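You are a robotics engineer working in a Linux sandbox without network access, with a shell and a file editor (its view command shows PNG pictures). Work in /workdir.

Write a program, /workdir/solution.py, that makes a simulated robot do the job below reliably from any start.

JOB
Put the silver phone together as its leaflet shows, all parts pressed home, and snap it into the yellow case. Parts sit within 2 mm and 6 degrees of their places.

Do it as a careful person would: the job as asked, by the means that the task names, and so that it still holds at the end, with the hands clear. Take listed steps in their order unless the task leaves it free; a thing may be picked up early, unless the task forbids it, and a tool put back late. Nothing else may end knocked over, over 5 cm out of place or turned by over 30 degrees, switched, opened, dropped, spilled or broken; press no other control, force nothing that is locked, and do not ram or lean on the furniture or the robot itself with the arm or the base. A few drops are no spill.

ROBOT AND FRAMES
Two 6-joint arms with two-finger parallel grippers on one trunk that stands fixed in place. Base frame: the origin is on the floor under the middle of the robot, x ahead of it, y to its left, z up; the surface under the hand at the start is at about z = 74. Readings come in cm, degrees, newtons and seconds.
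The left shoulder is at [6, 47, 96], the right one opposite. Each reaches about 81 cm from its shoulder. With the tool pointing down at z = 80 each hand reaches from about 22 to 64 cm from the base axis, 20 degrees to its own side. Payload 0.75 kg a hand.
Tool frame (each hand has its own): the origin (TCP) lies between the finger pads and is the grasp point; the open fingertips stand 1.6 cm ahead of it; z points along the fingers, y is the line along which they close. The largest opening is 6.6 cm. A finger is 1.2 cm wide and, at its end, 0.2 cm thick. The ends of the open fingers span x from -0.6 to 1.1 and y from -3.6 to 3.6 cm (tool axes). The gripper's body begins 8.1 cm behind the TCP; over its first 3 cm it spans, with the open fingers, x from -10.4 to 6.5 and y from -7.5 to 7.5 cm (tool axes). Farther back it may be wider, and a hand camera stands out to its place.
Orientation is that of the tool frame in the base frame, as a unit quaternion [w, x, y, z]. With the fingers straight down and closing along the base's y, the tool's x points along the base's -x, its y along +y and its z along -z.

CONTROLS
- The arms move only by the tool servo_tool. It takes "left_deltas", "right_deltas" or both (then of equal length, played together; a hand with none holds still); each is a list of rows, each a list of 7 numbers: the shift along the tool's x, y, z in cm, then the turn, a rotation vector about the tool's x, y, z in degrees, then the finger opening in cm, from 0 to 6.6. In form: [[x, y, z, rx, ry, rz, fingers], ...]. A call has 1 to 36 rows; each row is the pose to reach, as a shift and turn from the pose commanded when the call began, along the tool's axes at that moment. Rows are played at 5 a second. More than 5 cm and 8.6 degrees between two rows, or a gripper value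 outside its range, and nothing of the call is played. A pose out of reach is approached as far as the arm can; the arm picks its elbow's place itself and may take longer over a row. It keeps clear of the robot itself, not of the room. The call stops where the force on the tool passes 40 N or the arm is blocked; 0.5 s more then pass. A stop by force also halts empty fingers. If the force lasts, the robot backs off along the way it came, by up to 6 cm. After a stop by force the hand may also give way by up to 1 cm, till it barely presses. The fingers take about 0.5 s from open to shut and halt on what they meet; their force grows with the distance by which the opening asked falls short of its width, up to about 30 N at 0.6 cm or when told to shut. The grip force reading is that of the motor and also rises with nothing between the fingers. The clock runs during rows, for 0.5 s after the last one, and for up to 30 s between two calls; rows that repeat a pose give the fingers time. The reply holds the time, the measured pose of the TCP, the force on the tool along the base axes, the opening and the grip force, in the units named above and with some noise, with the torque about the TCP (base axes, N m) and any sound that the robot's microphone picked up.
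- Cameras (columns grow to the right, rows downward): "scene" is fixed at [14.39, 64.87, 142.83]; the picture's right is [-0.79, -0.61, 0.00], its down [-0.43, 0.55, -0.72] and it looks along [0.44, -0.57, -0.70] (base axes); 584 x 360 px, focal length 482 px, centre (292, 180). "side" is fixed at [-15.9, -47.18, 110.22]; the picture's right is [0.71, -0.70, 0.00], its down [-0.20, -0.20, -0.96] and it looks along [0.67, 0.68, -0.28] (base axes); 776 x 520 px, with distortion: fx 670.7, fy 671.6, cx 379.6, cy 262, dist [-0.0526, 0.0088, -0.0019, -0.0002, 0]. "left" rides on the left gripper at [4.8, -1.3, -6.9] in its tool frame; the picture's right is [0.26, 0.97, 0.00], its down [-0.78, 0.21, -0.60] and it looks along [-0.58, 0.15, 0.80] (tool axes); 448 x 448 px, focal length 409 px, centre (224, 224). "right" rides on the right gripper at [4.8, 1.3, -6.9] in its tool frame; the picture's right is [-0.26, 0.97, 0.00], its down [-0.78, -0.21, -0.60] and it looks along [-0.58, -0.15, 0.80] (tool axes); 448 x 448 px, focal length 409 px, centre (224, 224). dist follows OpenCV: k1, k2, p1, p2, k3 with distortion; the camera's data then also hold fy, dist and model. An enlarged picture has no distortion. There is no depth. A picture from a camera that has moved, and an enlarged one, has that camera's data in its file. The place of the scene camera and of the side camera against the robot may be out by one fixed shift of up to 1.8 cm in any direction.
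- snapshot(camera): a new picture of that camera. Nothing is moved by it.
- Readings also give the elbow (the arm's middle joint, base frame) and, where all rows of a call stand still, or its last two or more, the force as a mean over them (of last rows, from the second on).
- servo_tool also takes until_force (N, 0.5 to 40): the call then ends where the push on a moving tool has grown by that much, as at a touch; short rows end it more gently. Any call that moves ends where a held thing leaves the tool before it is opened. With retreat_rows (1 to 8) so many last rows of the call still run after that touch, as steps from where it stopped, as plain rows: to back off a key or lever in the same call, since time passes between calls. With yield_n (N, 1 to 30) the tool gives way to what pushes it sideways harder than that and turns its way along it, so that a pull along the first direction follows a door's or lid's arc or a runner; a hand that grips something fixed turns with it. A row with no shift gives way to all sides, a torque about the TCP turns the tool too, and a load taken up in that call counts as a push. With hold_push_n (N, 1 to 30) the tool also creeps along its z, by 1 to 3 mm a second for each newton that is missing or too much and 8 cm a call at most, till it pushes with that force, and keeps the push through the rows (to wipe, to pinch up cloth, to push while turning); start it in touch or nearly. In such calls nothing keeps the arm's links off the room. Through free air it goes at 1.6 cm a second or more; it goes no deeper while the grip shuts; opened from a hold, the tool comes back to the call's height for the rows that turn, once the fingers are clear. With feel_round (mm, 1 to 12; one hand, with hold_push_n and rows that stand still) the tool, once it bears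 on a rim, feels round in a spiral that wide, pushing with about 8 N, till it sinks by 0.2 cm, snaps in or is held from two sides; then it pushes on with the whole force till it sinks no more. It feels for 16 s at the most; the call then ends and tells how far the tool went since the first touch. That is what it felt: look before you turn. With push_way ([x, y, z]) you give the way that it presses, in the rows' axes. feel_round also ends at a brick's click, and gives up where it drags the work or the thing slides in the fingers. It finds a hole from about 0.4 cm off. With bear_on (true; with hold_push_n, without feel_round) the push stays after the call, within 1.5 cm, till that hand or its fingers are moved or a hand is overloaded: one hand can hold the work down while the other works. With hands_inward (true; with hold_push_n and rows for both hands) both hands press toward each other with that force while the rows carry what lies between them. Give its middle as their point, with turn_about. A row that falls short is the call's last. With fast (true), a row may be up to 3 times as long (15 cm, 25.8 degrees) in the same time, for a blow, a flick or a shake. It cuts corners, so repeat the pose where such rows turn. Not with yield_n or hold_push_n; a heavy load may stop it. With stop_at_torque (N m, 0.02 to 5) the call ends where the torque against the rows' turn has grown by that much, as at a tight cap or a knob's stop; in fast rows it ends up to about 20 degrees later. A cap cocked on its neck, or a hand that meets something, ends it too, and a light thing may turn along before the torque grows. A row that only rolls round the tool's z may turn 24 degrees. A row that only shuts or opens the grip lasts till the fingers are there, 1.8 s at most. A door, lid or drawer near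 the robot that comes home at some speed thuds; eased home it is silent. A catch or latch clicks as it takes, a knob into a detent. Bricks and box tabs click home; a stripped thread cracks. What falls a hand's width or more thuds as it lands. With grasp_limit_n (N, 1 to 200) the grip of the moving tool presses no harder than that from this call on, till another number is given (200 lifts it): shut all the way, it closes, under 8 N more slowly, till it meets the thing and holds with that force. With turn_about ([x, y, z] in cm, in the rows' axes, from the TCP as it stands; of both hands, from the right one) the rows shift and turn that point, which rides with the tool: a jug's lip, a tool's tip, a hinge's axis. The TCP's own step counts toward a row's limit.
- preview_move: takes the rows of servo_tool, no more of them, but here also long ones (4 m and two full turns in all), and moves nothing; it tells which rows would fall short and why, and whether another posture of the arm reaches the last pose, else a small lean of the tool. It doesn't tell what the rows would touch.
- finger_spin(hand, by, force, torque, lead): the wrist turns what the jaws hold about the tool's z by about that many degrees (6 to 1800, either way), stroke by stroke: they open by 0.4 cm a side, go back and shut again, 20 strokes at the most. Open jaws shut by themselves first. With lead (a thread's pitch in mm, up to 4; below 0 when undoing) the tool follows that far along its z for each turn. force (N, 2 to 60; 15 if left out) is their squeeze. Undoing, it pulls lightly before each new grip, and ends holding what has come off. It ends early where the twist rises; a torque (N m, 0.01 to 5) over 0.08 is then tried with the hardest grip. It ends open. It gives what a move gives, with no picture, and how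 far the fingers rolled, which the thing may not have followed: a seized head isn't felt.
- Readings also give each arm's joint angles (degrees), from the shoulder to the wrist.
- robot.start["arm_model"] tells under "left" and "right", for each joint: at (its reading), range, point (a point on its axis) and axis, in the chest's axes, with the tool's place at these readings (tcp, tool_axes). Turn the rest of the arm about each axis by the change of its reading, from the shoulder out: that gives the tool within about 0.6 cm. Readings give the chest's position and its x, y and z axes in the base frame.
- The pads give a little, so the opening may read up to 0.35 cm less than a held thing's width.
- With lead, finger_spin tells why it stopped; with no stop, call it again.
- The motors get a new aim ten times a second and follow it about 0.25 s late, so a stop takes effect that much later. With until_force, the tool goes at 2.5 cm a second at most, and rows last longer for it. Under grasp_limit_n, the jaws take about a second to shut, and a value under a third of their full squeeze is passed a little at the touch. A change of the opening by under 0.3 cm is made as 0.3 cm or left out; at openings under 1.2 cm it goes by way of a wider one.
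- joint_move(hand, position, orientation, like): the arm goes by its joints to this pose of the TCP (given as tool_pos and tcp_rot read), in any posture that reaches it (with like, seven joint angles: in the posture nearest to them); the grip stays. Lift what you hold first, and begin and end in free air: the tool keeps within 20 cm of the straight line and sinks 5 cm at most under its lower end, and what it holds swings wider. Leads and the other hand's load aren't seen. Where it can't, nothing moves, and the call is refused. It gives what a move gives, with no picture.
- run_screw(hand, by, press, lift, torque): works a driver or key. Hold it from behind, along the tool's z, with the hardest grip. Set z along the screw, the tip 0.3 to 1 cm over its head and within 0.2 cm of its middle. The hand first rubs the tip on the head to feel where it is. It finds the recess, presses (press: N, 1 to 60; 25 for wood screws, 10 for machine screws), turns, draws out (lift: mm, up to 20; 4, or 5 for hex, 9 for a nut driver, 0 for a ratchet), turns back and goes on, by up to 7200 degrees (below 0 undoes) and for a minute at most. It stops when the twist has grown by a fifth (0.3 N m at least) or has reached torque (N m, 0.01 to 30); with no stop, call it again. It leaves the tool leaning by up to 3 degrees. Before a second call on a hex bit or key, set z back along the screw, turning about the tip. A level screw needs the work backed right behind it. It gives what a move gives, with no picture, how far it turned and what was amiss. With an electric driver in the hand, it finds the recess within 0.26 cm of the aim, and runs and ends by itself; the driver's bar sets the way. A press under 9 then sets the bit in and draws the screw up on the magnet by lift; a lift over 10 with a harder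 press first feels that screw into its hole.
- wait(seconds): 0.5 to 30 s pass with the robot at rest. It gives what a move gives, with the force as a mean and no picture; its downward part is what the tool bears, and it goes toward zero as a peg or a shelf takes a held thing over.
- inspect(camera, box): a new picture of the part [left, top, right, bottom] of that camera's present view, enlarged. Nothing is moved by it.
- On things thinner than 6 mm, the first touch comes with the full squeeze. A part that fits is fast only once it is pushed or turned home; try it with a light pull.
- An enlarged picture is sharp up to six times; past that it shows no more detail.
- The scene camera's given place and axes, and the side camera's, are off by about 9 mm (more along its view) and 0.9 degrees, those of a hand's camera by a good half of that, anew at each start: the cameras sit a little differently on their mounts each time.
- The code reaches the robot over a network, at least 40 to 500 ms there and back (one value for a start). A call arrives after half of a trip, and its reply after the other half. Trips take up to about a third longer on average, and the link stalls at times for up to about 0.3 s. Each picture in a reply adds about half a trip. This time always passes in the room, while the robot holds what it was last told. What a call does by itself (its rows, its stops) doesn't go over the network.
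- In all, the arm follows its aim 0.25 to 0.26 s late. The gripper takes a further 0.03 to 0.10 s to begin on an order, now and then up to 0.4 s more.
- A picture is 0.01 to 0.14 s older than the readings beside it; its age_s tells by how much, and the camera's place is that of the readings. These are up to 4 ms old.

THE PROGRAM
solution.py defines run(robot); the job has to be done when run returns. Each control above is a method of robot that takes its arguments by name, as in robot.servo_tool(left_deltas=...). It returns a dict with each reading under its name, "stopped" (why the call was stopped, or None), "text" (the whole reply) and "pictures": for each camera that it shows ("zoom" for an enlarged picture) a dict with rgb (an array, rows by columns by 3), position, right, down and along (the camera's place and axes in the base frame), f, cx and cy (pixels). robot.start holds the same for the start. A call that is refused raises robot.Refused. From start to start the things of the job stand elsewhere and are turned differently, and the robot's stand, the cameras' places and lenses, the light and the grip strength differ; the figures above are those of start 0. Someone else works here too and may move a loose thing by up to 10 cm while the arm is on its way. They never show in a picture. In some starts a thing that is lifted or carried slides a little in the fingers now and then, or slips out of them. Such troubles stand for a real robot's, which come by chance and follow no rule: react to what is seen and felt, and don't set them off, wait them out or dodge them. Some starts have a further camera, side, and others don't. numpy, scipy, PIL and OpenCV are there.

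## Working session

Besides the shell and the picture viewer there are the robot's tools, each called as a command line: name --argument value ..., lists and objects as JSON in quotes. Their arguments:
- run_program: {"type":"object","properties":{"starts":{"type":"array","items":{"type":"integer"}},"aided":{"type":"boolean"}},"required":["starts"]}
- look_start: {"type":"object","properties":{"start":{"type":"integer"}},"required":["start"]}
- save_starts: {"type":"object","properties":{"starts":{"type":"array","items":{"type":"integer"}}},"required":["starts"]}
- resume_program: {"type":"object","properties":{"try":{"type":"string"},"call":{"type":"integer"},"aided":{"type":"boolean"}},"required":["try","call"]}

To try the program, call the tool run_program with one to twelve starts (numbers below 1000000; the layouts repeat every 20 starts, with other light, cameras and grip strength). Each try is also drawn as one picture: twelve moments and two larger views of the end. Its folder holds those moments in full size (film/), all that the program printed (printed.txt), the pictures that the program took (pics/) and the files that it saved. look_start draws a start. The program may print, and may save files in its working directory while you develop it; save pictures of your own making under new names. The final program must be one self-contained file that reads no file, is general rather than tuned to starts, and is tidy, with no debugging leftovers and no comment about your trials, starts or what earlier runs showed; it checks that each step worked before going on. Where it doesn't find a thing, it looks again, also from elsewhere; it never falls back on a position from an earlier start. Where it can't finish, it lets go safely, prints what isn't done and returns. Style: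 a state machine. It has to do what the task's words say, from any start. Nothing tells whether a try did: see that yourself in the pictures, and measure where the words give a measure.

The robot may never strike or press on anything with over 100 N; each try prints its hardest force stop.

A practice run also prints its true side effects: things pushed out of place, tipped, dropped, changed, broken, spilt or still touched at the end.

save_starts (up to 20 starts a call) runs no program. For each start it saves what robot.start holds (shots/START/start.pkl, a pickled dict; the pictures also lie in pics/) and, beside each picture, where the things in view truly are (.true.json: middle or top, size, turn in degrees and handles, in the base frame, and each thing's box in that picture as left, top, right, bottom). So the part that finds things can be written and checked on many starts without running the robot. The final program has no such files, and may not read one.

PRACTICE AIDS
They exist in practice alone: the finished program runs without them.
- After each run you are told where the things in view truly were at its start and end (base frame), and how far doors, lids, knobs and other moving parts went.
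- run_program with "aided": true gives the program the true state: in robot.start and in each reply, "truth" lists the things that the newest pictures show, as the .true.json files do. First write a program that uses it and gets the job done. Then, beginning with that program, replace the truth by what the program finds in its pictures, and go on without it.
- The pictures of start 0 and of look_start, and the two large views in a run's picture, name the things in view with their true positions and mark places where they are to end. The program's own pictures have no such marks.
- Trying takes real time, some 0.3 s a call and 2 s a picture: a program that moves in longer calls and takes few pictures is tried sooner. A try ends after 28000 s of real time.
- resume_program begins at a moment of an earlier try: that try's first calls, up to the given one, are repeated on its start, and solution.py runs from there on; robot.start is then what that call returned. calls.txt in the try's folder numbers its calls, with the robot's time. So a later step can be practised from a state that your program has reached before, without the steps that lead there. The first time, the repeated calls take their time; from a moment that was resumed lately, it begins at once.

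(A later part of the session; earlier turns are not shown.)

```bash
cd /workdir && cat src/a_geom.py src/b_vision.py src/c_fingers.py
```

```text
import math
from dataclasses import dataclass

import cv2
import numpy as np
from scipy.optimize import least_squares
from scipy.spatial.transform import Rotation


# ---------------------------------------------------------------- rigid motions (cm, degrees)

def pose(position=(0, 0, 0), turn=None):
    T = np.eye(4)
    T[:3, 3] = position
    if turn is not None:
        T[:3, :3] = turn
    return T


def inv(T):
    return pose(-T[:3, :3].T @ T[:3, 3], T[:3, :3].T)


def rot(vector):
    return Rotation.from_rotvec(vector, degrees=True).as_matrix()


def rotvec(R):
    return Rotation.from_matrix(R[:3, :3]).as_rotvec(degrees=True)


def flat(x, y, z, yaw):
    return pose((x, y, z), rot([0, 0, yaw]))


def yaw_of(T):
    return math.degrees(math.atan2(T[1, 0] - T[0, 1], T[0, 0] + T[1, 1]))


def tilt_of(T):
    return math.degrees(math.acos(np.clip(T[2, 2], -1, 1)))


def wrap(angle):
    return (angle + 180) % 360 - 180


def carry(T, points):
    return np.asarray(points, float) @ T[:3, :3].T + T[:3, 3]


def nudge(T, step):
    """T shifted and turned along its own axes."""
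    return T @ pose(step[:3], rot(step[3:]))


def between(A, B):
    """The shift and turn, along A's axes, that lead from A to B."""
    D = inv(A) @ B
    return np.r_[D[:3, 3], rotvec(D)]


def norm(v):
    return float(np.linalg.norm(v))


# ---------------------------------------------------------------- outlines in pictures

# How the inside of an outline differs in colour from what lies round it.
CONTRAST = {
    "any": (0, 0, 0), "light": (.33, .33, .33), "dark": (-.33, -.33, -.33), "yellow": (.4, .4, -.8),
    "red": (.8, -.4, -.4), "warm": (.7, 0, -.7), "green": (-.9, 1.2, -.3), "blue": (-.7, 0, .7),
}
KEYS = list(CONTRAST)
WEIGHTS = np.array(list(CONTRAST.values()), np.float32)


def box(x, y, sx, sy, r=0.0):
    """Corners, anticlockwise, of a rectangle with rounded corners."""
    points = []
    for k, (a, b) in enumerate([(1, 1), (-1, 1), (-1, -1), (1, -1)]):
        for t in np.radians(90 * k + (np.linspace(0, 90, 7) if r > 0.3 else np.array([0, 90] if r else [0]))):
            points.append((x + a * (sx / 2 - r) + r * math.cos(t), y + b * (sy / 2 - r) + r * math.sin(t)))
    return np.array(points)


def disc(x, y, r):
    t = np.linspace(0, 2 * math.pi, 16, endpoint=False)
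    return np.c_[x + r * np.cos(t), y + r * np.sin(t)]


@dataclass
class Outline:
    """A closed edge at height z. A wall below it ends at 'foot'; seen from its open side, the edge shows there."""
    corners: np.ndarray
    z: float
    contrast: str
    foot: float = None
    hollow: bool = False
    tag: str = ""
    weight: float = 1.0


class Shape:
    """Points along a thing's outlines, and the blocks (low and high corner) of it that can hide them."""

    def __init__(self, outlines, spacing, blocks=(), counts=None):
        rows, self.tags, self.counts = [], [], []
        for o in outlines:
            for a, b in zip(o.corners, np.roll(o.corners, -1, axis=0)):
                length = norm(b - a)
                n = counts[len(self.counts)] if counts else int(length / spacing + 0.5) * (length > 0.17)
                self.counts.append(n)
                for k in range(n):
                    along = (b - a) / length
                    p = (a + b) / 2 + along * (k - (n - 1) / 2) * (length - min(0.1, length / 2)) / n
                    rows.append([*p, o.z, o.z if o.foot is None else o.foot, along[1], -along[0],
                                 -1 if o.hollow else 1, KEYS.index(o.contrast), o.weight])
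                    self.tags.append(o.tag)
        rows = np.array(rows)
        self.top, self.foot, self.side = rows[:, :3], rows[:, 3], rows[:, 6]
        self.out = np.c_[rows[:, 4:6], np.zeros(len(rows))]
        self.along = np.cross([0, 0, 1], self.out)
        self.key, self.weight = rows[:, 7].astype(int), rows[:, 8]
        self.tags = np.array(self.tags)
        self.blocks = np.array(blocks, float).reshape(-1, 2, 3)

    def seen_from(self, eye):
        """The edge points as they show from this place, and which of them are in plain view."""
        points = self.top.copy()
        facing = self.side * np.einsum("ij,ij->i", eye - points, self.out) > 0
        points[facing, 2] = self.foot[facing]
        return points, ~hidden(points, eye, self.blocks)


def hidden(points, eye, blocks):
    ray = eye - points
    ray[np.abs(ray) < 1e-9] = 1e-9
    gone = np.zeros(len(points), bool)
    for low, high in blocks:
        a, b = (low + 0.01 - points) / ray, (high - 0.01 - points) / ray
        gone |= np.maximum(np.minimum(a, b).max(1), 0) < np.maximum(a, b).min(1)
    return gone


class Picture:
    """A picture, the pixels that show the room rather than the hand, and its camera's given pose."""

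    def __init__(self, data):
        self.rgb = np.asarray(data["rgb"], np.float32)
        self.f, self.centre = data["f"], np.array([data["cx"], data["cy"]]) - 0.5
        axes = np.array([data["right"], data["down"], data["along"]]).T
        self.given = pose(data["position"], Rotation.from_matrix(axes).as_matrix())
        self.clear = np.ones(self.rgb.shape[:2], np.uint8)
        self.blurs = {}

    def project(self, points):
        return self.f * points[..., :2] / np.maximum(points[..., 2:], 0.3) + self.centre

    def blurred(self, level):
        if level not in self.blurs:
            self.blurs[level] = cv2.GaussianBlur(self.rgb, (0, 0), 0.6 * 2 ** level)
        return self.blurs[level]

    def shows(self, pixels, margin=2):
        h, w = self.clear.shape
        u, v = np.round(pixels).astype(int).T
        inside = (u >= margin) & (u < w - margin) & (v >= margin) & (v < h - margin)
        return inside & (self.clear[v.clip(0, h - 1), u.clip(0, w - 1)] > 0)

    def cover(self, points, grow=0):
        """Marks the hull of these points (camera axes) as hidden."""
        hull = cv2.convexHull(np.round(self.project(points)).clip(-2e4, 2e4).astype(np.int32))
        cv2.fillConvexPoly(self.clear, hull, 0)
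        if grow:
            cv2.polylines(self.clear, [hull], True, 0, int(2 * grow))


def find_edges(picture, points, along, out, key, reach):
    """Looks across each edge (camera axes), up to 'reach' cm or 2 px to both sides.

    Gives the pixels found, the directions across, the contrast there and the reach in pixels."""
    pixels = picture.project(points)
    way = picture.project(points + 0.01 * along) - pixels
    way /= np.linalg.norm(way, axis=1, keepdims=True) + 1e-12
    across = np.c_[way[:, 1], -way[:, 0]]
    across *= np.sign(np.einsum("ij,ij->i", across, picture.project(points + 0.01 * out) - pixels) + 1e-12)[:, None]
    span = max(2.0, reach * picture.f / np.median(points[:, 2]))
    level = max(0, round(math.log2(span / 5)))
    step = 0.5 * 2 ** level
    n = int(span / step) + 1
    offsets = np.arange(-n - 2, n + 3) * step
    profile = 0
    for side in (-2, 0, 2):
        grid = (pixels + side * step * way)[:, None] + offsets[None, :, None] * across[:, None]
        profile = profile + cv2.remap(picture.blurred(level), grid.astype(np.float32), None, cv2.INTER_CUBIC,
                                      borderMode=cv2.BORDER_REPLICATE) / 3
    change = (profile[:, :-2] - profile[:, 2:]) * 2.5
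    response = np.where((key == 0)[:, None], np.linalg.norm(change, axis=2) * 0.577,
                        np.einsum("ijk,ik->ij", change, WEIGHTS[key]))
    left, mid, right = response[:, :-2], response[:, 1:-1], response[:, 2:]
    peaks = np.where((mid > left) & (mid >= right) & (mid > 0), mid, 0)
    best = np.argmax(np.sqrt(peaks) * np.exp(-0.7 * (offsets[2:-2] / span) ** 2), axis=1)
    i = np.arange(len(points))
    a, b, c = left[i, best], mid[i, best], right[i, best]
    shift = offsets[2:-2][best] + step * np.clip(0.5 * (c - a) / np.maximum(2 * b - a - c, 1e-6), -0.5, 0.5)
    return pixels + shift[:, None] * across, across, peaks[i, best], span


@dataclass
class Fit:
    T: np.ndarray       # the thing in the camera's axes
    score: float        # share of the edges in view that were found where they belong
    seen: float         # share of the edges that are in view
    info: np.ndarray    # inverse covariance of a nudge of T, from the pictures alone
    found: np.ndarray   # for each edge point: 1 found, 0 missing, nan out of view


def edges_of(pictures, shape, T, reach, use=None):
    """For each picture: the shape's points in view, where their edges were found, and how sure that is."""
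    points, visible = shape.seen_from(inv(T)[:3, 3])
    if use is not None:
        visible = visible & use
    inside = carry(T, points)
    for picture in pictures:
        i = np.flatnonzero(visible & picture.shows(picture.project(inside)) & (inside[:, 2] > 2))
        if len(i):
            pixels, across, contrast, span = find_edges(picture, inside[i], shape.along[i] @ T[:3, :3].T,
                                                        shape.out[i] @ T[:3, :3].T, shape.key[i], reach)
            sure = np.clip((contrast - 4) / 12, 0, 1) * picture.shows(pixels)
            yield picture, i, points[i], pixels, across, sure, span


def fit(pictures, shape, guess, spread, reaches=(0.3, 0.15, 0.07, 0.03, 0.015), use=None, start=None):
    """Lays the shape over pictures taken from one place. 'spread' tells how far the guess may be out."""
    T = (guess if start is None else start).copy()
    prior = np.diag(1 / np.square(spread))
    info, found = np.zeros((6, 6)), np.full(len(shape.top), np.nan)
    for reach in reaches:
        views = list(edges_of(pictures, shape, T, reach, use))
        for round_ in range(5):
            info, pull = np.zeros((6, 6)), np.zeros(6)
            found[:] = np.nan
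            for picture, i, points, pixels, across, sure, span in views:
                inside = carry(T, points)
                miss = np.einsum("ij,ij->i", pixels - picture.project(inside), across)
                slope = np.c_[across, -np.einsum("ij,ij->i", across, inside[:, :2]) / inside[:, 2]]
                slope = slope * (picture.f / inside[:, 2:]) @ T[:3, :3]
                J = np.c_[slope, np.radians(np.cross(points, slope))]
                scale = max(0.35, span * (0.5, 0.35, 0.25, 0.18, 0.18)[round_])
                w = shape.weight[i] * sure / (1 + (miss / scale) ** 2) ** 2 / (1.5 * scale) ** 2
                info += J.T @ (w[:, None] * J)
                pull += J.T @ (w * miss)
                near = np.abs(miss) < np.maximum(0.9, 0.02 * picture.f / inside[:, 2])
                found[i] = np.fmax(found[i], near * sure)
            T = nudge(T, np.linalg.solve(info + prior, pull + prior @ between(T, guess)))
    shown = ~np.isnan(found)
    score = np.average(found[shown], weights=shape.weight[shown]) if shown.any() else 0.0
    return Fit(T, float(score), float(shape.weight[shown].sum() / shape.weight.sum()), info, found)


def from_above(picture, plane, half, cell):
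    """The picture as a map of the x-y plane of 'plane' (camera axes), and which cells of it are in view."""
    n = 2 * int(half / cell) + 1
    K = np.array([[picture.f, 0, picture.centre[0]], [0, picture.f, picture.centre[1]], [0, 0, 1]])
    H = K @ plane[:3, [0, 1, 3]] @ np.array([[cell, 0, -(n // 2) * cell], [0, cell, -(n // 2) * cell], [0, 0, 1]])
    level = max(0, round(math.log2(0.7 * cell * picture.f / max(plane[2, 3], 8))))
    flags = cv2.INTER_LINEAR | cv2.WARP_INVERSE_MAP
    view = cv2.warpPerspective(picture.blurred(level), H, (n, n), flags=flags, borderMode=cv2.BORDER_REPLICATE)
    clear = cv2.warpPerspective(picture.clear * 255, H, (n, n), flags=flags) > 250
    v, u = np.mgrid[:n, :n]
    return view, clear & (H[2, 0] * u + H[2, 1] * v + H[2, 2] > 2)


def search(picture, shape, plane, half, yaws, cell, count=3, use=None):
    """Poses on 'plane' (camera axes), within 'half' cm of its origin, at which the shape's edges match best."""
    eye = inv(plane)[:3, 3]
    level = float(np.median(shape.top[:, 2]))
    pad = int((np.linalg.norm(shape.top[:, :2], axis=1).max() + 1) / cell) + 2
    n = 2 * int(half / cell) + 1
    view, clear = from_above(picture, plane @ pose((0, 0, level)), (n // 2 + pad + 0.5) * cell, cell)
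    clear = cv2.erode(clear.astype(np.uint8), np.ones((3, 3), np.uint8))
    gx, gy = cv2.Sobel(view, cv2.CV_32F, 1, 0) / 4, cv2.Sobel(view, cv2.CV_32F, 0, 1) / 4
    maps = {}

    def response(key, sector):
        sector %= 12 if key == 0 else 24
        if (key, sector) not in maps:
            c, s = math.cos(sector * math.pi / 12), math.sin(sector * math.pi / 12)
            if key == 0:
                size = np.sqrt((gx * gx + gy * gy).mean(2))
                part = np.sqrt(np.square(c * gx + s * gy).mean(2))
            else:
                x, y = gx @ WEIGHTS[key], gy @ WEIGHTS[key]
                size, part = np.hypot(x, y), np.maximum(-(c * x + s * y), 0)
            match = ((part / (size + 1e-3)) ** 8 * size / (size + 12) * clear).astype(np.float32)
            maps[key, sector] = 0.5 * (match + cv2.dilate(match, np.ones((3, 3), np.uint8))) + 0.15 * (1 - clear)
        return maps[key, sector]

    best, best_yaw = np.zeros((n, n), np.float32), np.zeros((n, n), np.float32)
    for yaw in yaws:
        turn = flat(0, 0, 0, yaw)
        points, visible = shape.seen_from(carry(inv(turn), eye))
        i = np.flatnonzero(visible if use is None else visible & use)
        i = i[np.linspace(0, len(i) - 1, min(len(i), 130)).astype(int)]
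        points, out = carry(turn, points[i]), shape.out[i] @ turn[:3, :3].T
        spots = points[:, :2] + (points[:, :2] - eye[:2]) * (points[:, 2:] - level) / (eye[2] - points[:, 2:])
        spots = np.round(spots / cell).astype(int).clip(-pad, pad) + pad
        sectors = np.round(np.arctan2(out[:, 1], out[:, 0]) * 12 / math.pi).astype(int)
        total = np.zeros((n, n), np.float32)
        for (u, v), key, sector, w in zip(spots, shape.key[i], sectors, shape.weight[i] / shape.weight[i].sum()):
            total += np.float32(w) * response(key, sector)[v:v + n, u:u + n]
        best_yaw[total > best] = yaw
        best = np.maximum(best, total)
    results = []
    for _ in range(count):
        v, u = np.unravel_index(np.argmax(best), best.shape)
        results.append((float(best[v, u]), plane @ flat((u - n // 2) * cell, (v - n // 2) * cell, 0, best_yaw[v, u])))
        cv2.circle(best, (int(u), int(v)), max(2, pad // 5), 0, -1)
    return results


# ---------------------------------------------------------------- the fingers as the hand's camera sees them

TIP = pose((0.37, 0, 1.6))      # the hand's frame: the middle of the fingertips' ends, in the tool frame
TIP_HALF = 0.50                 # half a fingertip's width
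TIP_THICK = 0.153
OUTER_EDGE = np.array([0.198, 0.4385, -1])      # ways in which a finger's long edges run back from its tip
FAR_EDGE = np.array([-0.344, 0.092, -1])


def finger_corners(opening):
    """Outer, inner and far corner of the tip of the finger on the +y side (hand axes)."""
    y = opening / 2
    return np.array([[TIP_HALF, y + TIP_THICK, 0.02], [TIP_HALF, y, 0], [-TIP_HALF, y, 0]])


class FingerEdges:
    """The edges of both open fingers, made to be fitted like a Shape."""

    def __init__(self, opening):
        outer, inner, far = finger_corners(opening)
        rows = []
        for a, b, out, n in [(outer, inner, (0, 0, 1), 3), (inner, far, (0, -1, 0.5), 10),
                             (outer, outer + 2.2 * OUTER_EDGE, (0, 1, 0), 20), (far, far + 2.2 * FAR_EDGE, (0, -1, 0), 20)]:
            for t in np.linspace(0.3, 0.7, n) if n == 3 else np.linspace(0.08, 0.92, n):
                rows += [np.array([a + t * (b - a), (b - a) / norm(b - a), out]) * (1, side, 1) for side in (1, -1)]
        self.top, self.along, self.out = np.array(rows).transpose(1, 0, 2)
        self.key, self.weight = np.full(len(rows), KEYS.index("dark")), np.ones(len(rows))

    def seen_from(self, eye):
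        inner_face = self.out[:, 1] * self.top[:, 1] < 0
        return self.top, ~inner_face | ((self.top[:, 1] - eye[1]) * np.sign(self.top[:, 1]) > 0.5)


def find_mount(picture, opening, given):
    """Where the hand's camera truly sits in the hand's frame, judged by the open fingers in its picture."""
    edges = FingerEdges(opening)
    points, out = carry(inv(given), edges.top), edges.out @ given[:3, :3]
    light = cv2.GaussianBlur(picture.rgb.max(2), (0, 0), 1.5)
    lateral = np.arange(-2.4, 2.41, 0.1)
    shifts = np.array(np.meshgrid(lateral, lateral, np.arange(-3.3, 3.31, 0.3))).reshape(3, -1).T
    score = np.zeros(len(shifts))
    for point, way in zip(points, out):
        pixels = [picture.project(point + shifts + side * way).astype(np.float32)[None] for side in (0.12, -0.12)]
        a, b = [np.hstack([cv2.remap(light, part, None, cv2.INTER_LINEAR, borderValue=-1e4)
                           for part in np.array_split(p, 4, axis=1)])[0] for p in pixels]
        score += np.where((a >= 0) & (b >= 0), np.clip((a - b) / (np.abs(a + b) + 20), -0.3, 0.3), 0.05)
    guess = pose(shifts[np.argmax(score)]) @ inv(given)
    return fit([picture], edges, guess, (1, 1, 1, 0.7, 0.7, 0.7), (0.25, 0.15, 0.08, 0.04, 0.02))


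def cover_fingers(picture, mount, opening):
    outer, inner, far = finger_corners(opening)
    y = opening / 2
    wedge = [outer, inner, far, outer + 5.3 * OUTER_EDGE, (1.6, y + 0.3, -5.3), far + 5.3 * FAR_EDGE]
    knuckle = [(x, y + dy, z) for x, dy, z in [(1.85, 0.45, -5.6), (1.6, 2.7, -5.1), (1.9, 0.45, -7.3), (1.9, 2.9, -7.3),
                                               (-2.4, 0.4, -5.3), (-2.6, 0.4, -7.5), (-2.6, 2.9, -7.5)]]
    for part in (wedge, knuckle):
        for side in (1, -1):
            picture.cover(carry(inv(mount), np.array(part) * (1, side, 1)), 2.5 + picture.f / 400)
```

```bash
cd /workdir && cat src/x0.py dev.py pm.py ba.py solution.py vu.py show_truth.py
```

```text
import numpy as np, pickle, time
from PIL import Image
from scipy.spatial.transform import Rotation as Rot
def Q(q): return Rot.from_quat([q[1],q[2],q[3],q[0]]).as_matrix()
DOWN=np.diag([-1.,1,-1])
def Rz(a): return Rot.from_euler('z',a,degrees=True).as_matrix()
class Arm:
    def __init__(s,robot,side):
        s.robot,s.side,s.grip=robot,side,6.6
        s.take(robot.start)
    def take(s,r):
        s.r=r; s.p=np.array(r[s.side+'_tool_pos']); s.R=Q(r[s.side+'_tcp_rot'])
    def rel(s,dp,dr=(0,0,0),grip=None,step=3,hold=1,**kw):
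        if grip is not None: s.grip=grip
        d=s.R.T@np.array(dp,float); w=s.R.T@np.array(dr,float)
        n=int(max(1,np.ceil(np.linalg.norm(d)/step),np.ceil(np.linalg.norm(w)/7)))
        rows=[[*(d*k/n),*(w*k/n),s.grip] for k in range(1,n+1)]
        rows+=[rows[-1]]*hold
        r=s.robot.servo_tool(**{s.side+'_deltas':[[float(x) for x in q] for q in rows]},**kw); s.take(r); return r
    def go(s,p,R,n=2,**kw):
        for i in range(n):
            r=s.rel(np.array(p)-s.p,Rot.from_matrix(R@s.R.T).as_rotvec(degrees=True),**kw)
            if r['stopped']: print('stopped',r['stopped'])
        return r
def proj(p,X):
    d=np.array(X)-p['position']; z=d@p['along']
    return np.array([p['f']*(d@p['right'])/z+p['cx'],p['f']*(d@p['down'])/z+p['cy']])
def mosaic(robot,cam,n=4,S=112):
    o=224-n*S//2; big=np.zeros((448*n,448*n,3),np.uint8)
    for i in range(n):
        for j in range(n):
            p=robot.inspect(camera=cam,box=[o+j*S,o+i*S,o+(j+1)*S,o+(i+1)*S])['pictures']['zoom']
            big[i*448:(i+1)*448,j*448:(j+1)*448]=p['rgb']
            if i==j==0: q=dict(p)
    q['rgb']=big; return q
import glob,pickle,sys
for _f in ['a_geom','b_vision','c_fingers']: exec(open(f'/workdir/src/{_f}.py').read())
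from vu import sheet
def draw(pic,shape,T,found=None,crop=True,size=None,r=1):
    im=pic.rgb.astype(np.uint8).copy()
    im[pic.clear==0]=im[pic.clear==0]//2+np.array([0,0,60],np.uint8)
    P,vis=shape.seen_from(inv(T)[:3,3]); px=pic.project(carry(T,P))
    x0=y0=0; k=1
    if crop:
        lo=np.maximum(px.min(0)-25,0).astype(int); hi=np.minimum(px.max(0)+25,im.shape[1::-1]).astype(int)
        if (hi-lo).min()>10: im=im[lo[1]:hi[1],lo[0]:hi[0]]; px=px-lo
    if size:
        k=size/max(im.shape[:2]); im=cv2.resize(im,None,fx=k,fy=k,interpolation=cv2.INTER_CUBIC if k>1 else cv2.INTER_AREA); px=(px+.5)*k-.5
    im=np.ascontiguousarray(im)
    for j in np.flatnonzero(vis):
        c=(255,0,255) if found is None else (0,255,255) if np.isnan(found[j]) else (0,255,0) if found[j]>.5 else (255,0,0)
        cv2.circle(im,tuple(np.round(px[j].clip(-9999,9999)*16).astype(int).tolist()),int(r*16),c,-1,cv2.LINE_AA,4)
    return im
def truthT(t): return flat(t['centre'][0],t['centre'][1],t['foot_top_z'][0],t['yaw'])
def ortho(pic,T,z,half,cell,grid=1.0):
    v,c=from_above(pic,T@pose((0,0,z)),half,cell); v=np.ascontiguousarray(v[::-1].astype(np.uint8)); n=len(v)
    for k in range(-int(half/grid),int(half/grid)+1):
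        p=int(round(n//2+k*grid/cell))
        for j in range(-int(half/grid),int(half/grid)+1):
            q=int(round(n//2+j*grid/cell)); cv2.drawMarker(v,(p,q),(255,0,0) if k and j else (0,255,0),cv2.MARKER_CROSS,5,1)
    return v
def Q(q): return Rotation.from_quat([q[1],q[2],q[3],q[0]]).as_matrix()
# parametric models for measuring
from dev import *
class Pm:
    def __init__(s): s.v={}; s.pre=''
    def __call__(s,name,val): return s.v.setdefault(s.pre+name,val)
    def box(s,n,x,y,sx,sy,r=0,fx=False,fy=False):
        return box(x if fx else s(n+'x',x),y if fy else s(n+'y',y),s(n+'sx',sx),s(n+'sy',sy),r)
def blk(c,z0,z1): return [[*c.min(0),z0],[*c.max(0),z1]]
O=Outline
def m_frame(P):
    fl,rb,h=P('floor',.09),P('rib',.26),P('h',.6)
    L=[O(P.box('p'+n,*b),rb,'light',fl,True,n) for n,b in dict(camera=(-5.2,1.33,1.8,2.3),earpiece=(-5.2,-1.25,1.5,2.2),logic=(-3,0,2.3,5.1),battery=(1.25,0,5.8,5.1),speaker=(5.25,1.63,1.7,1.7),charger=(5.25,-.15,1.7,1.55),motor=(5.25,-1.75,1.7,1.25)).items()]
    L+=[O(P.box('cu',-3,0,1.22,3.05),fl,'warm',tag='logic'),O(disc(P('dx',-5.22),P('dy',1.3),P('dr',.6)),fl,'dark',tag='camera')]
    L+=[O(P.box('in',0,0,12.5,5.6,.7,1,1),h,'dark',tag='rim'),O(P.box('out',0,0,12.6,5.85,.85,1,1),P('h2',.6),'warm',tag='out')]
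    return L,.2,[[[-6.4,-2.95,0],[6.4,-2.8,.6]],[[-6.4,2.8,0],[6.4,2.95,.6]],[[-6.4,-2.95,0],[-6.25,2.95,.6]],[[6.25,-2.95,0],[6.4,2.95,.6]]]
def m_case(P):
    return [O(P.box('out',0,0,13.3,6.4,1.1,1,1),P('h',.88),'yellow',P('foot',.1)),O(P.box('hole',-5,1.3,1.66,1.66,.1),P('floor',.12),'blue',0,True)],.2,[[[-6.65,-3.2,0],[6.65,-3,.9]],[[-6.65,3,0],[6.65,3.2,.9]],[[-6.65,-3.2,0],[-6.45,3.2,.9]],[[6.45,-3.2,0],[6.65,3.2,.9]]]
def m_battery(P):
    h=P('h',.4)
    return [O(P.box('out',0,0,5.7,5,.12,1,1),h,'red',P('foot',0.02)),O(P.box('y',2.37,0,.81,4.8,0,0,1),h,'green'),O(P.box('k',2.41,-1.2,.42,1.1),h,'dark')],.15,[]
def m_screen(P):
    h=P('h',.3)
    return [O(P.box('out',0,0,12.7,5.8,.8,1,1),h,'any',P('foot',.15)),O(np.array([(P('tx',-5.8),P('ty2',-1.22)),(P('tx',0),P('ty',-2.57)),(P('tx2',-4.33),P('ty',0))]),h,'yellow'),O(P.box('slot',-6.02,0,.2,1.34,.08,0,1),h,'light')],.15,[]
def m_logic(P):
    h=P('h',.08); c=[P.box('can',-.02,1.6,1.85,1.55),P.box('chip',-.42,-.05,.92,1.3),P.box('gold',.58,-.05,.42,1.3),P.box('cu',.08,-1.93,1.33,.84)]
    z=[P('zcan',.25),P('zchip',.25),P('zgold',.25),P('zcu',.25)]
    return [O(P.box('out',0,0,2.2,5,.1,1,1),h,'green',0),O(c[0],z[0],'light'),O(c[1],z[1],'dark',h),O(c[2],z[2],'warm'),O(c[3],z[3],'red')],.1,[blk(a,h,b) for a,b in zip(c,z)]
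def m_shield(P):
    h=P('h',.1); c=[P.box('gold',-.47,0,.32,.94,0,0,1),P.box('can',.33,0,.9,.9,0,0,1)]; z=[P('zgold',.2),P('zcan',.38)]
    return [O(P.box('out',0,0,1.9,1.7,.15,1,1),h,'any',0),O(c[0],z[0],'yellow',h),O(c[1],z[1],'any')],.06,[blk(a,h,b) for a,b in zip(c,z)]
def m_charger(P):
    h=P('h',.08); c=[P.box('gold',-.45,0,.32,.94,0,0,1),P.box('can',.38,0,.9,.9,0,0,1)]; z=[P('zgold',.2),P('zcan',.38)]
    return [O(P.box('out',0,0,1.65,1.5,.1,1,1),h,'blue',0),O(c[0],z[0],'yellow',h),O(c[1],z[1],'warm')],.06,[blk(a,h,b) for a,b in zip(c,z)]
def m_camera(P):
    h=P('h',.4); k=P.box('k',.61,0,.3,1,0,0,1)
    return [O(P.box('out',0,0,1.7,2.2,.1,1,1),h,'any',0),O(P.box('or',.39,0,.88,.9,0,0,1),P('zor',.41),'warm'),O(k,P('zk',.42),'dark')],.06,[blk(k,.3,.47)]
def m_earpiece(P):
    h=P('h',.4)
    return [O(P.box('out',0,0,1.4,2.1,.1,1,1),h,'dark',0),O(P.box('g',0,0,.62,1.42,0,1,1),P('zg',.4),'light'),O(P.box('k',0,0,.3,1.11,0,1,1),P('zg',.4),'dark')],.06,[]
def m_speaker(P):
    h=P('h',.4)
    return [O(P.box('out',0,0,1.6,1.6,.1,1,1),h,'dark',0),O(disc(0,0,P('r1',.6)),P('zg',.4),'light'),O(disc(0,0,P('r2',.3))[::2],P('zg',.4),'dark')],.06,[]
def m_motor(P):
    h=P('h',.4)
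    return [O(P.box('out',0,0,1.65,1.2,.1,1,1),h,'warm',0),O(P.box('w',0,0,1.06,.64,0,1,1),P('zg',.4),'blue')],.06,[]
def m_board(P):
    return [O(box(0,0,17,17,.8),P('h',.5),'light')],.3,[]
NAMES=dict(frame='silver phone frame',case='yellow phone case',battery='slim red battery',screen='black touch screen',logic='green logic board',shield='steel shield lid',charger='blue charging board',camera='camera module',earpiece='earpiece speaker',speaker='square loudspeaker',motor='vibration motor')
P=Pm(); CN={}
def build(n):
    P.pre=n+'.'; L,sp,b=globals()['m_'+n](P); s=Shape(L,sp,b,CN.get(n)); CN[n]=s.counts; P.pre=''; return s
from pm import *
def bundle(views,objs,fixed=(),reaches=(.1,.06,.04,.03,.02),verbose=True):
    """views: list of dict(pics,T (world->cam), names); objs: name->(model, posefn)"""
    for n in objs: build(objs[n][0]); objs[n][1]()
    models={objs[n][0] for n in objs}
    free=[k for k in P.v if (k.split('.')[0] in models or k.split('.')[0]=='@'+k.split('.')[0][1:] and k.split('.')[0][1:] in objs) and k not in fixed]
    for reach in reaches:
        S={m:build(m) for m in models}; obs=[]
        for vi,v in enumerate(views):
            for n in v['names']:
                T=v['T']@objs[n][1](); sh=S[objs[n][0]]
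                for pic,i,pts,px,ac,sure,span in edges_of(v['pics'],sh,T,reach):
                    obs.append((vi,n,pic,i,pts[:,2]!=sh.top[i,2],px,ac,sure,span))
        def resid(S,Ts,only=None):
            W={n:objs[n][1]() for n in objs}; out=[]
            for vi,n,pic,i,ft,px,ac,sure,span in obs:
                sh=S[objs[n][0]]; pts=sh.top[i].copy(); pts[ft,2]=sh.foot[i][ft]
                out.append(np.einsum('ij,ij->i',px-pic.project(carry(Ts[vi]@W[n],pts)),ac))
            return np.concatenate(out)
        sure=np.concatenate([o[7] for o in obs]); span=np.concatenate([np.full(len(o[3]),o[8]) for o in obs]); vid=np.concatenate([np.full(len(o[3]),o[0]) for o in obs])
        Ts=[v['T'] for v in views]; r0=resid(S,Ts); J=np.zeros((len(r0),len(free)+6*len(views)),np.float32)
        for a,k in enumerate(free):
            P.v[k]+=1e-4; S2=dict(S)
            if k[0]!='@': S2[k.split('.')[0]]=build(k.split('.')[0])
            J[:,a]=(r0-resid(S2,Ts))/1e-4; P.v[k]-=1e-4
        for a in range(6):
            d=(r0-resid(S,[pose(np.eye(6)[a][:3]*1e-4,rot(np.eye(6)[a][3:]*1e-4))@T for T in Ts]))/1e-4
            J[np.arange(len(r0)),len(free)+6*vid+a]=d
        x=np.zeros(J.shape[1]); lam=np.r_[np.full(len(free),1/.1**2),np.full(6*len(views),1.)]
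        for f in (.5,.35,.25,.18,.18,.18):
            r=r0-J@x; sc=np.maximum(.35,span*f); w=sure/(1+(r/sc)**2)**2/sc**2
            H=(J.T@(w[:,None].astype(np.float32)*J)).astype(float)+np.diag(lam); x=np.linalg.solve(H,J.T@(w*r0))
        for a,k in enumerate(free): P.v[k]+=x[a]
        for vi,v in enumerate(views): d=x[len(free)+6*vi:][:6]; v['T']=pose(d[:3],rot(d[3:]))@v['T']
    r=r0-J@x; sd=np.sqrt(np.diag(np.linalg.inv(H)))
    if verbose:
        print('rms',np.sqrt(np.average(r**2,weights=w)),'inl',np.mean(np.abs(r)<1))
        last=None
        for a,k in enumerate(free):
            m,nm=k.split('.')
            print(('\n'+m+': ' if m!=last else '')+f'{nm}={P.v[k]:.3f}'+('?' if sd[a]>.01 else ''),end=' '); last=m
        print()
def find(p,sh,T0,half=3.5,yaws=np.arange(-6,7,3),dz=(-2,-1,0,1,2),pics=None):
    big=sh.top.max()>2; c=[]
    for z in dz: c+=search(p,sh,T0@pose((0,0,z)),half,yaws,.15 if big else .07,1)
    c.sort(key=lambda a:-a[0])
    return max((fit(pics or [p],sh,T,[1,1,1,3,3,5],(.4,.3,.2,.1,.05,.03) if big else (.12,.08,.05,.03)) for s,T in c[:3]),key=lambda F:F.score)
import numpy as np, pickle, time
from PIL import Image
from scipy.spatial.transform import Rotation as Rot
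def Q(q): return Rot.from_quat([q[1],q[2],q[3],q[0]]).as_matrix()
DOWN=np.diag([-1.,1,-1])
def Rz(a): return Rot.from_euler('z',a,degrees=True).as_matrix()
class Arm:
    def __init__(s,robot,side):
        s.robot,s.side,s.grip=robot,side,6.6
        s.take(robot.start)
    def take(s,r):
        s.r=r; s.p=np.array(r[s.side+'_tool_pos']); s.R=Q(r[s.side+'_tcp_rot'])
    def rel(s,dp,dr=(0,0,0),grip=None,step=3,hold=1,**kw):
        if grip is not None: s.grip=grip
        d=s.R.T@np.array(dp,float); w=s.R.T@np.array(dr,float)
        n=int(max(1,np.ceil(np.linalg.norm(d)/step),np.ceil(np.linalg.norm(w)/7)))
        rows=[[*(d*k/n),*(w*k/n),s.grip] for k in range(1,n+1)]
        rows+=[rows[-1]]*hold
        r=s.robot.servo_tool(**{s.side+'_deltas':[[float(x) for x in q] for q in rows]},**kw); s.take(r); return r
    def go(s,p,R,n=2,**kw):
        for i in range(n):
            r=s.rel(np.array(p)-s.p,Rot.from_matrix(R@s.R.T).as_rotvec(degrees=True),**kw)
            if r['stopped']: print('stopped',r['stopped'])
        return r
def proj(p,X):
    d=np.array(X)-p['position']; z=d@p['along']
    return np.array([p['f']*(d@p['right'])/z+p['cx'],p['f']*(d@p['down'])/z+p['cy']])
def mosaic(robot,cam,n=4,S=112):
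    o=224-n*S//2; big=np.zeros((448*n,448*n,3),np.uint8)
    for i in range(n):
        for j in range(n):
            p=robot.inspect(camera=cam,box=[o+j*S,o+i*S,o+(j+1)*S,o+(i+1)*S])['pictures']['zoom']
            big[i*448:(i+1)*448,j*448:(j+1)*448]=p['rgb']
            if i==j==0: q=dict(p)
    q['rgb']=big; return q
import sys; sys.path.insert(0,'/workdir')
import ba
from ba import P,build,find,Picture,inv,truthT,NAMES,carry,pose,flat,TIP
def run(robot):
    P.v.update(pickle.load(open('/workdir/pv.pkl','rb')))
    T={t['name']:t for t in robot.start['truth']}
    out={'truth':robot.start['truth'],'start':robot.start,'views':[],'log':[]}
    L=Arm(robot,'left'); Rr=Arm(robot,'right')
    def look(a,c,dist,yaw,tilt):
        R=Rz(yaw)@Rot.from_euler('y',tilt,degrees=True).as_matrix()@DOWN
        sg=-1 if a is L else 1
        cam=np.array([4.8,1.3*sg,-6.9]); al=np.array([-.58,-.15*sg,.8])
        a.go(c-R@(cam+al*dist),R)
    boards=sorted([t['centre'] for t in robot.start['truth'] if t['name']=='square parts board'],key=lambda c:-c[1])
    Rr.go([30,-35,102],DOWN,1)
    for a,c,names in ((L,boards[0],['logic','shield','camera','earpiece']),(L,[36,12,74],['frame','case','battery']),(Rr,boards[1],['charger','speaker','motor','screen'])):
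        if a is Rr: L.go([30,35,102],DOWN,1)
        for yaw,tilt in [(0,0),(0,20),(-70,0),(-130,0),(60,0),(120,0)]:
            look(a,np.array(c),25,yaw,tilt); a.take(robot.wait(seconds=6))
            v=dict(side=a.side,r={k:x for k,x in a.r.items() if k!='truth'},pics=[robot.snapshot(camera=a.side)['pictures'][a.side]],T={})
            p=Picture(v['pics'][0])
            for n in names:
                sh=build(n); F=find(p,sh,inv(p.given)@truthT(T[NAMES[n]]),4.5,[-4,0,4],(-1.5,0,1.5)); v['T'][n]=(F.T,F.score)
                px=p.project(carry(F.T,sh.top)); h=int(np.clip(np.ptp(px,axis=0).max()/2+8,38,150)); u,w=np.clip((px.min(0)+px.max(0))/2,h,448-h).astype(int).tolist()
                v['pics'].append(robot.inspect(camera=a.side,box=[u-h,w-h,u+h,w+h])['pictures']['zoom'])
            out['views'].append(v)
        a.go(np.array(c)+[0,0,20],DOWN,1)
    a=Rr; c=np.array(T['silver phone frame']['centre'])
    def log(tag,cmd,pic=False):
        e=dict(tag=tag,cmd=cmd,r={k:x for k,x in a.r.items() if k not in('truth','text')})
        if pic: e['pic']=robot.snapshot(camera=a.side)['pictures'][a.side]; e['r2']=robot.wait(seconds=.5)['right_tool_pos']
        out['log'].append(e)
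    a.go(c+[0,0,7],Rz(90)@DOWN); log('go',np.zeros(6),1)
    for ax in range(6):
        for k,sg in enumerate([1]*12+[-1]*24+[1]*12):
            d=np.zeros(6); d[ax]=sg*(.15 if ax<3 else .5)
            a.take(robot.servo_tool(right_deltas=[[*map(float,d),6.6]])); log(ax,d,k%4==3)
    pickle.dump(out,open('out.pkl','wb'))
import cv2,numpy as np,pickle
def sheet(ims,fn,cols=4,size=None,labels=None):
    ims=[np.ascontiguousarray(i if i.ndim==3 else np.dstack([i]*3)) for i in ims]
    if size: ims=[cv2.resize(i,(size,int(size*i.shape[0]/i.shape[1])),interpolation=cv2.INTER_AREA if i.shape[1]>size else cv2.INTER_CUBIC) for i in ims]
    h=max(i.shape[0] for i in ims); w=max(i.shape[1] for i in ims)
    rows=(len(ims)+cols-1)//cols
    S=np.zeros((rows*h,cols*w,3),np.uint8)
    for k,i in enumerate(ims):
        y,x=k//cols*h,k%cols*w
        S[y:y+i.shape[0],x:x+i.shape[1]]=i
        if labels: cv2.putText(S,str(labels[k]),(x+4,y+16),0,0.5,(255,0,0),1,cv2.LINE_AA)
    cv2.imwrite(fn,S[:,:,::-1])
import json,glob,sys
for s in range(20):
    T={}
    for f in glob.glob(f'shots/{s}/pics/*.true.json'):
        for t in json.load(open(f))['things']:
            T[(t['name'],tuple(t.get('centre',[])))]=t
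    print('==',s)
    for k in sorted(T):
        t=T[k]
        if 'size' not in t: print('   ',t); continue
        if any(w in t['name'] for w in ['frame','case','battery','parts board','leaflet']) or t['tilt']!=0 or t['foot_top_z'][0]!=75.3:
            print('  %-14s'%t['name'][-14:],t['centre'],t['yaw'],t['tilt'],t['foot_top_z'])
```

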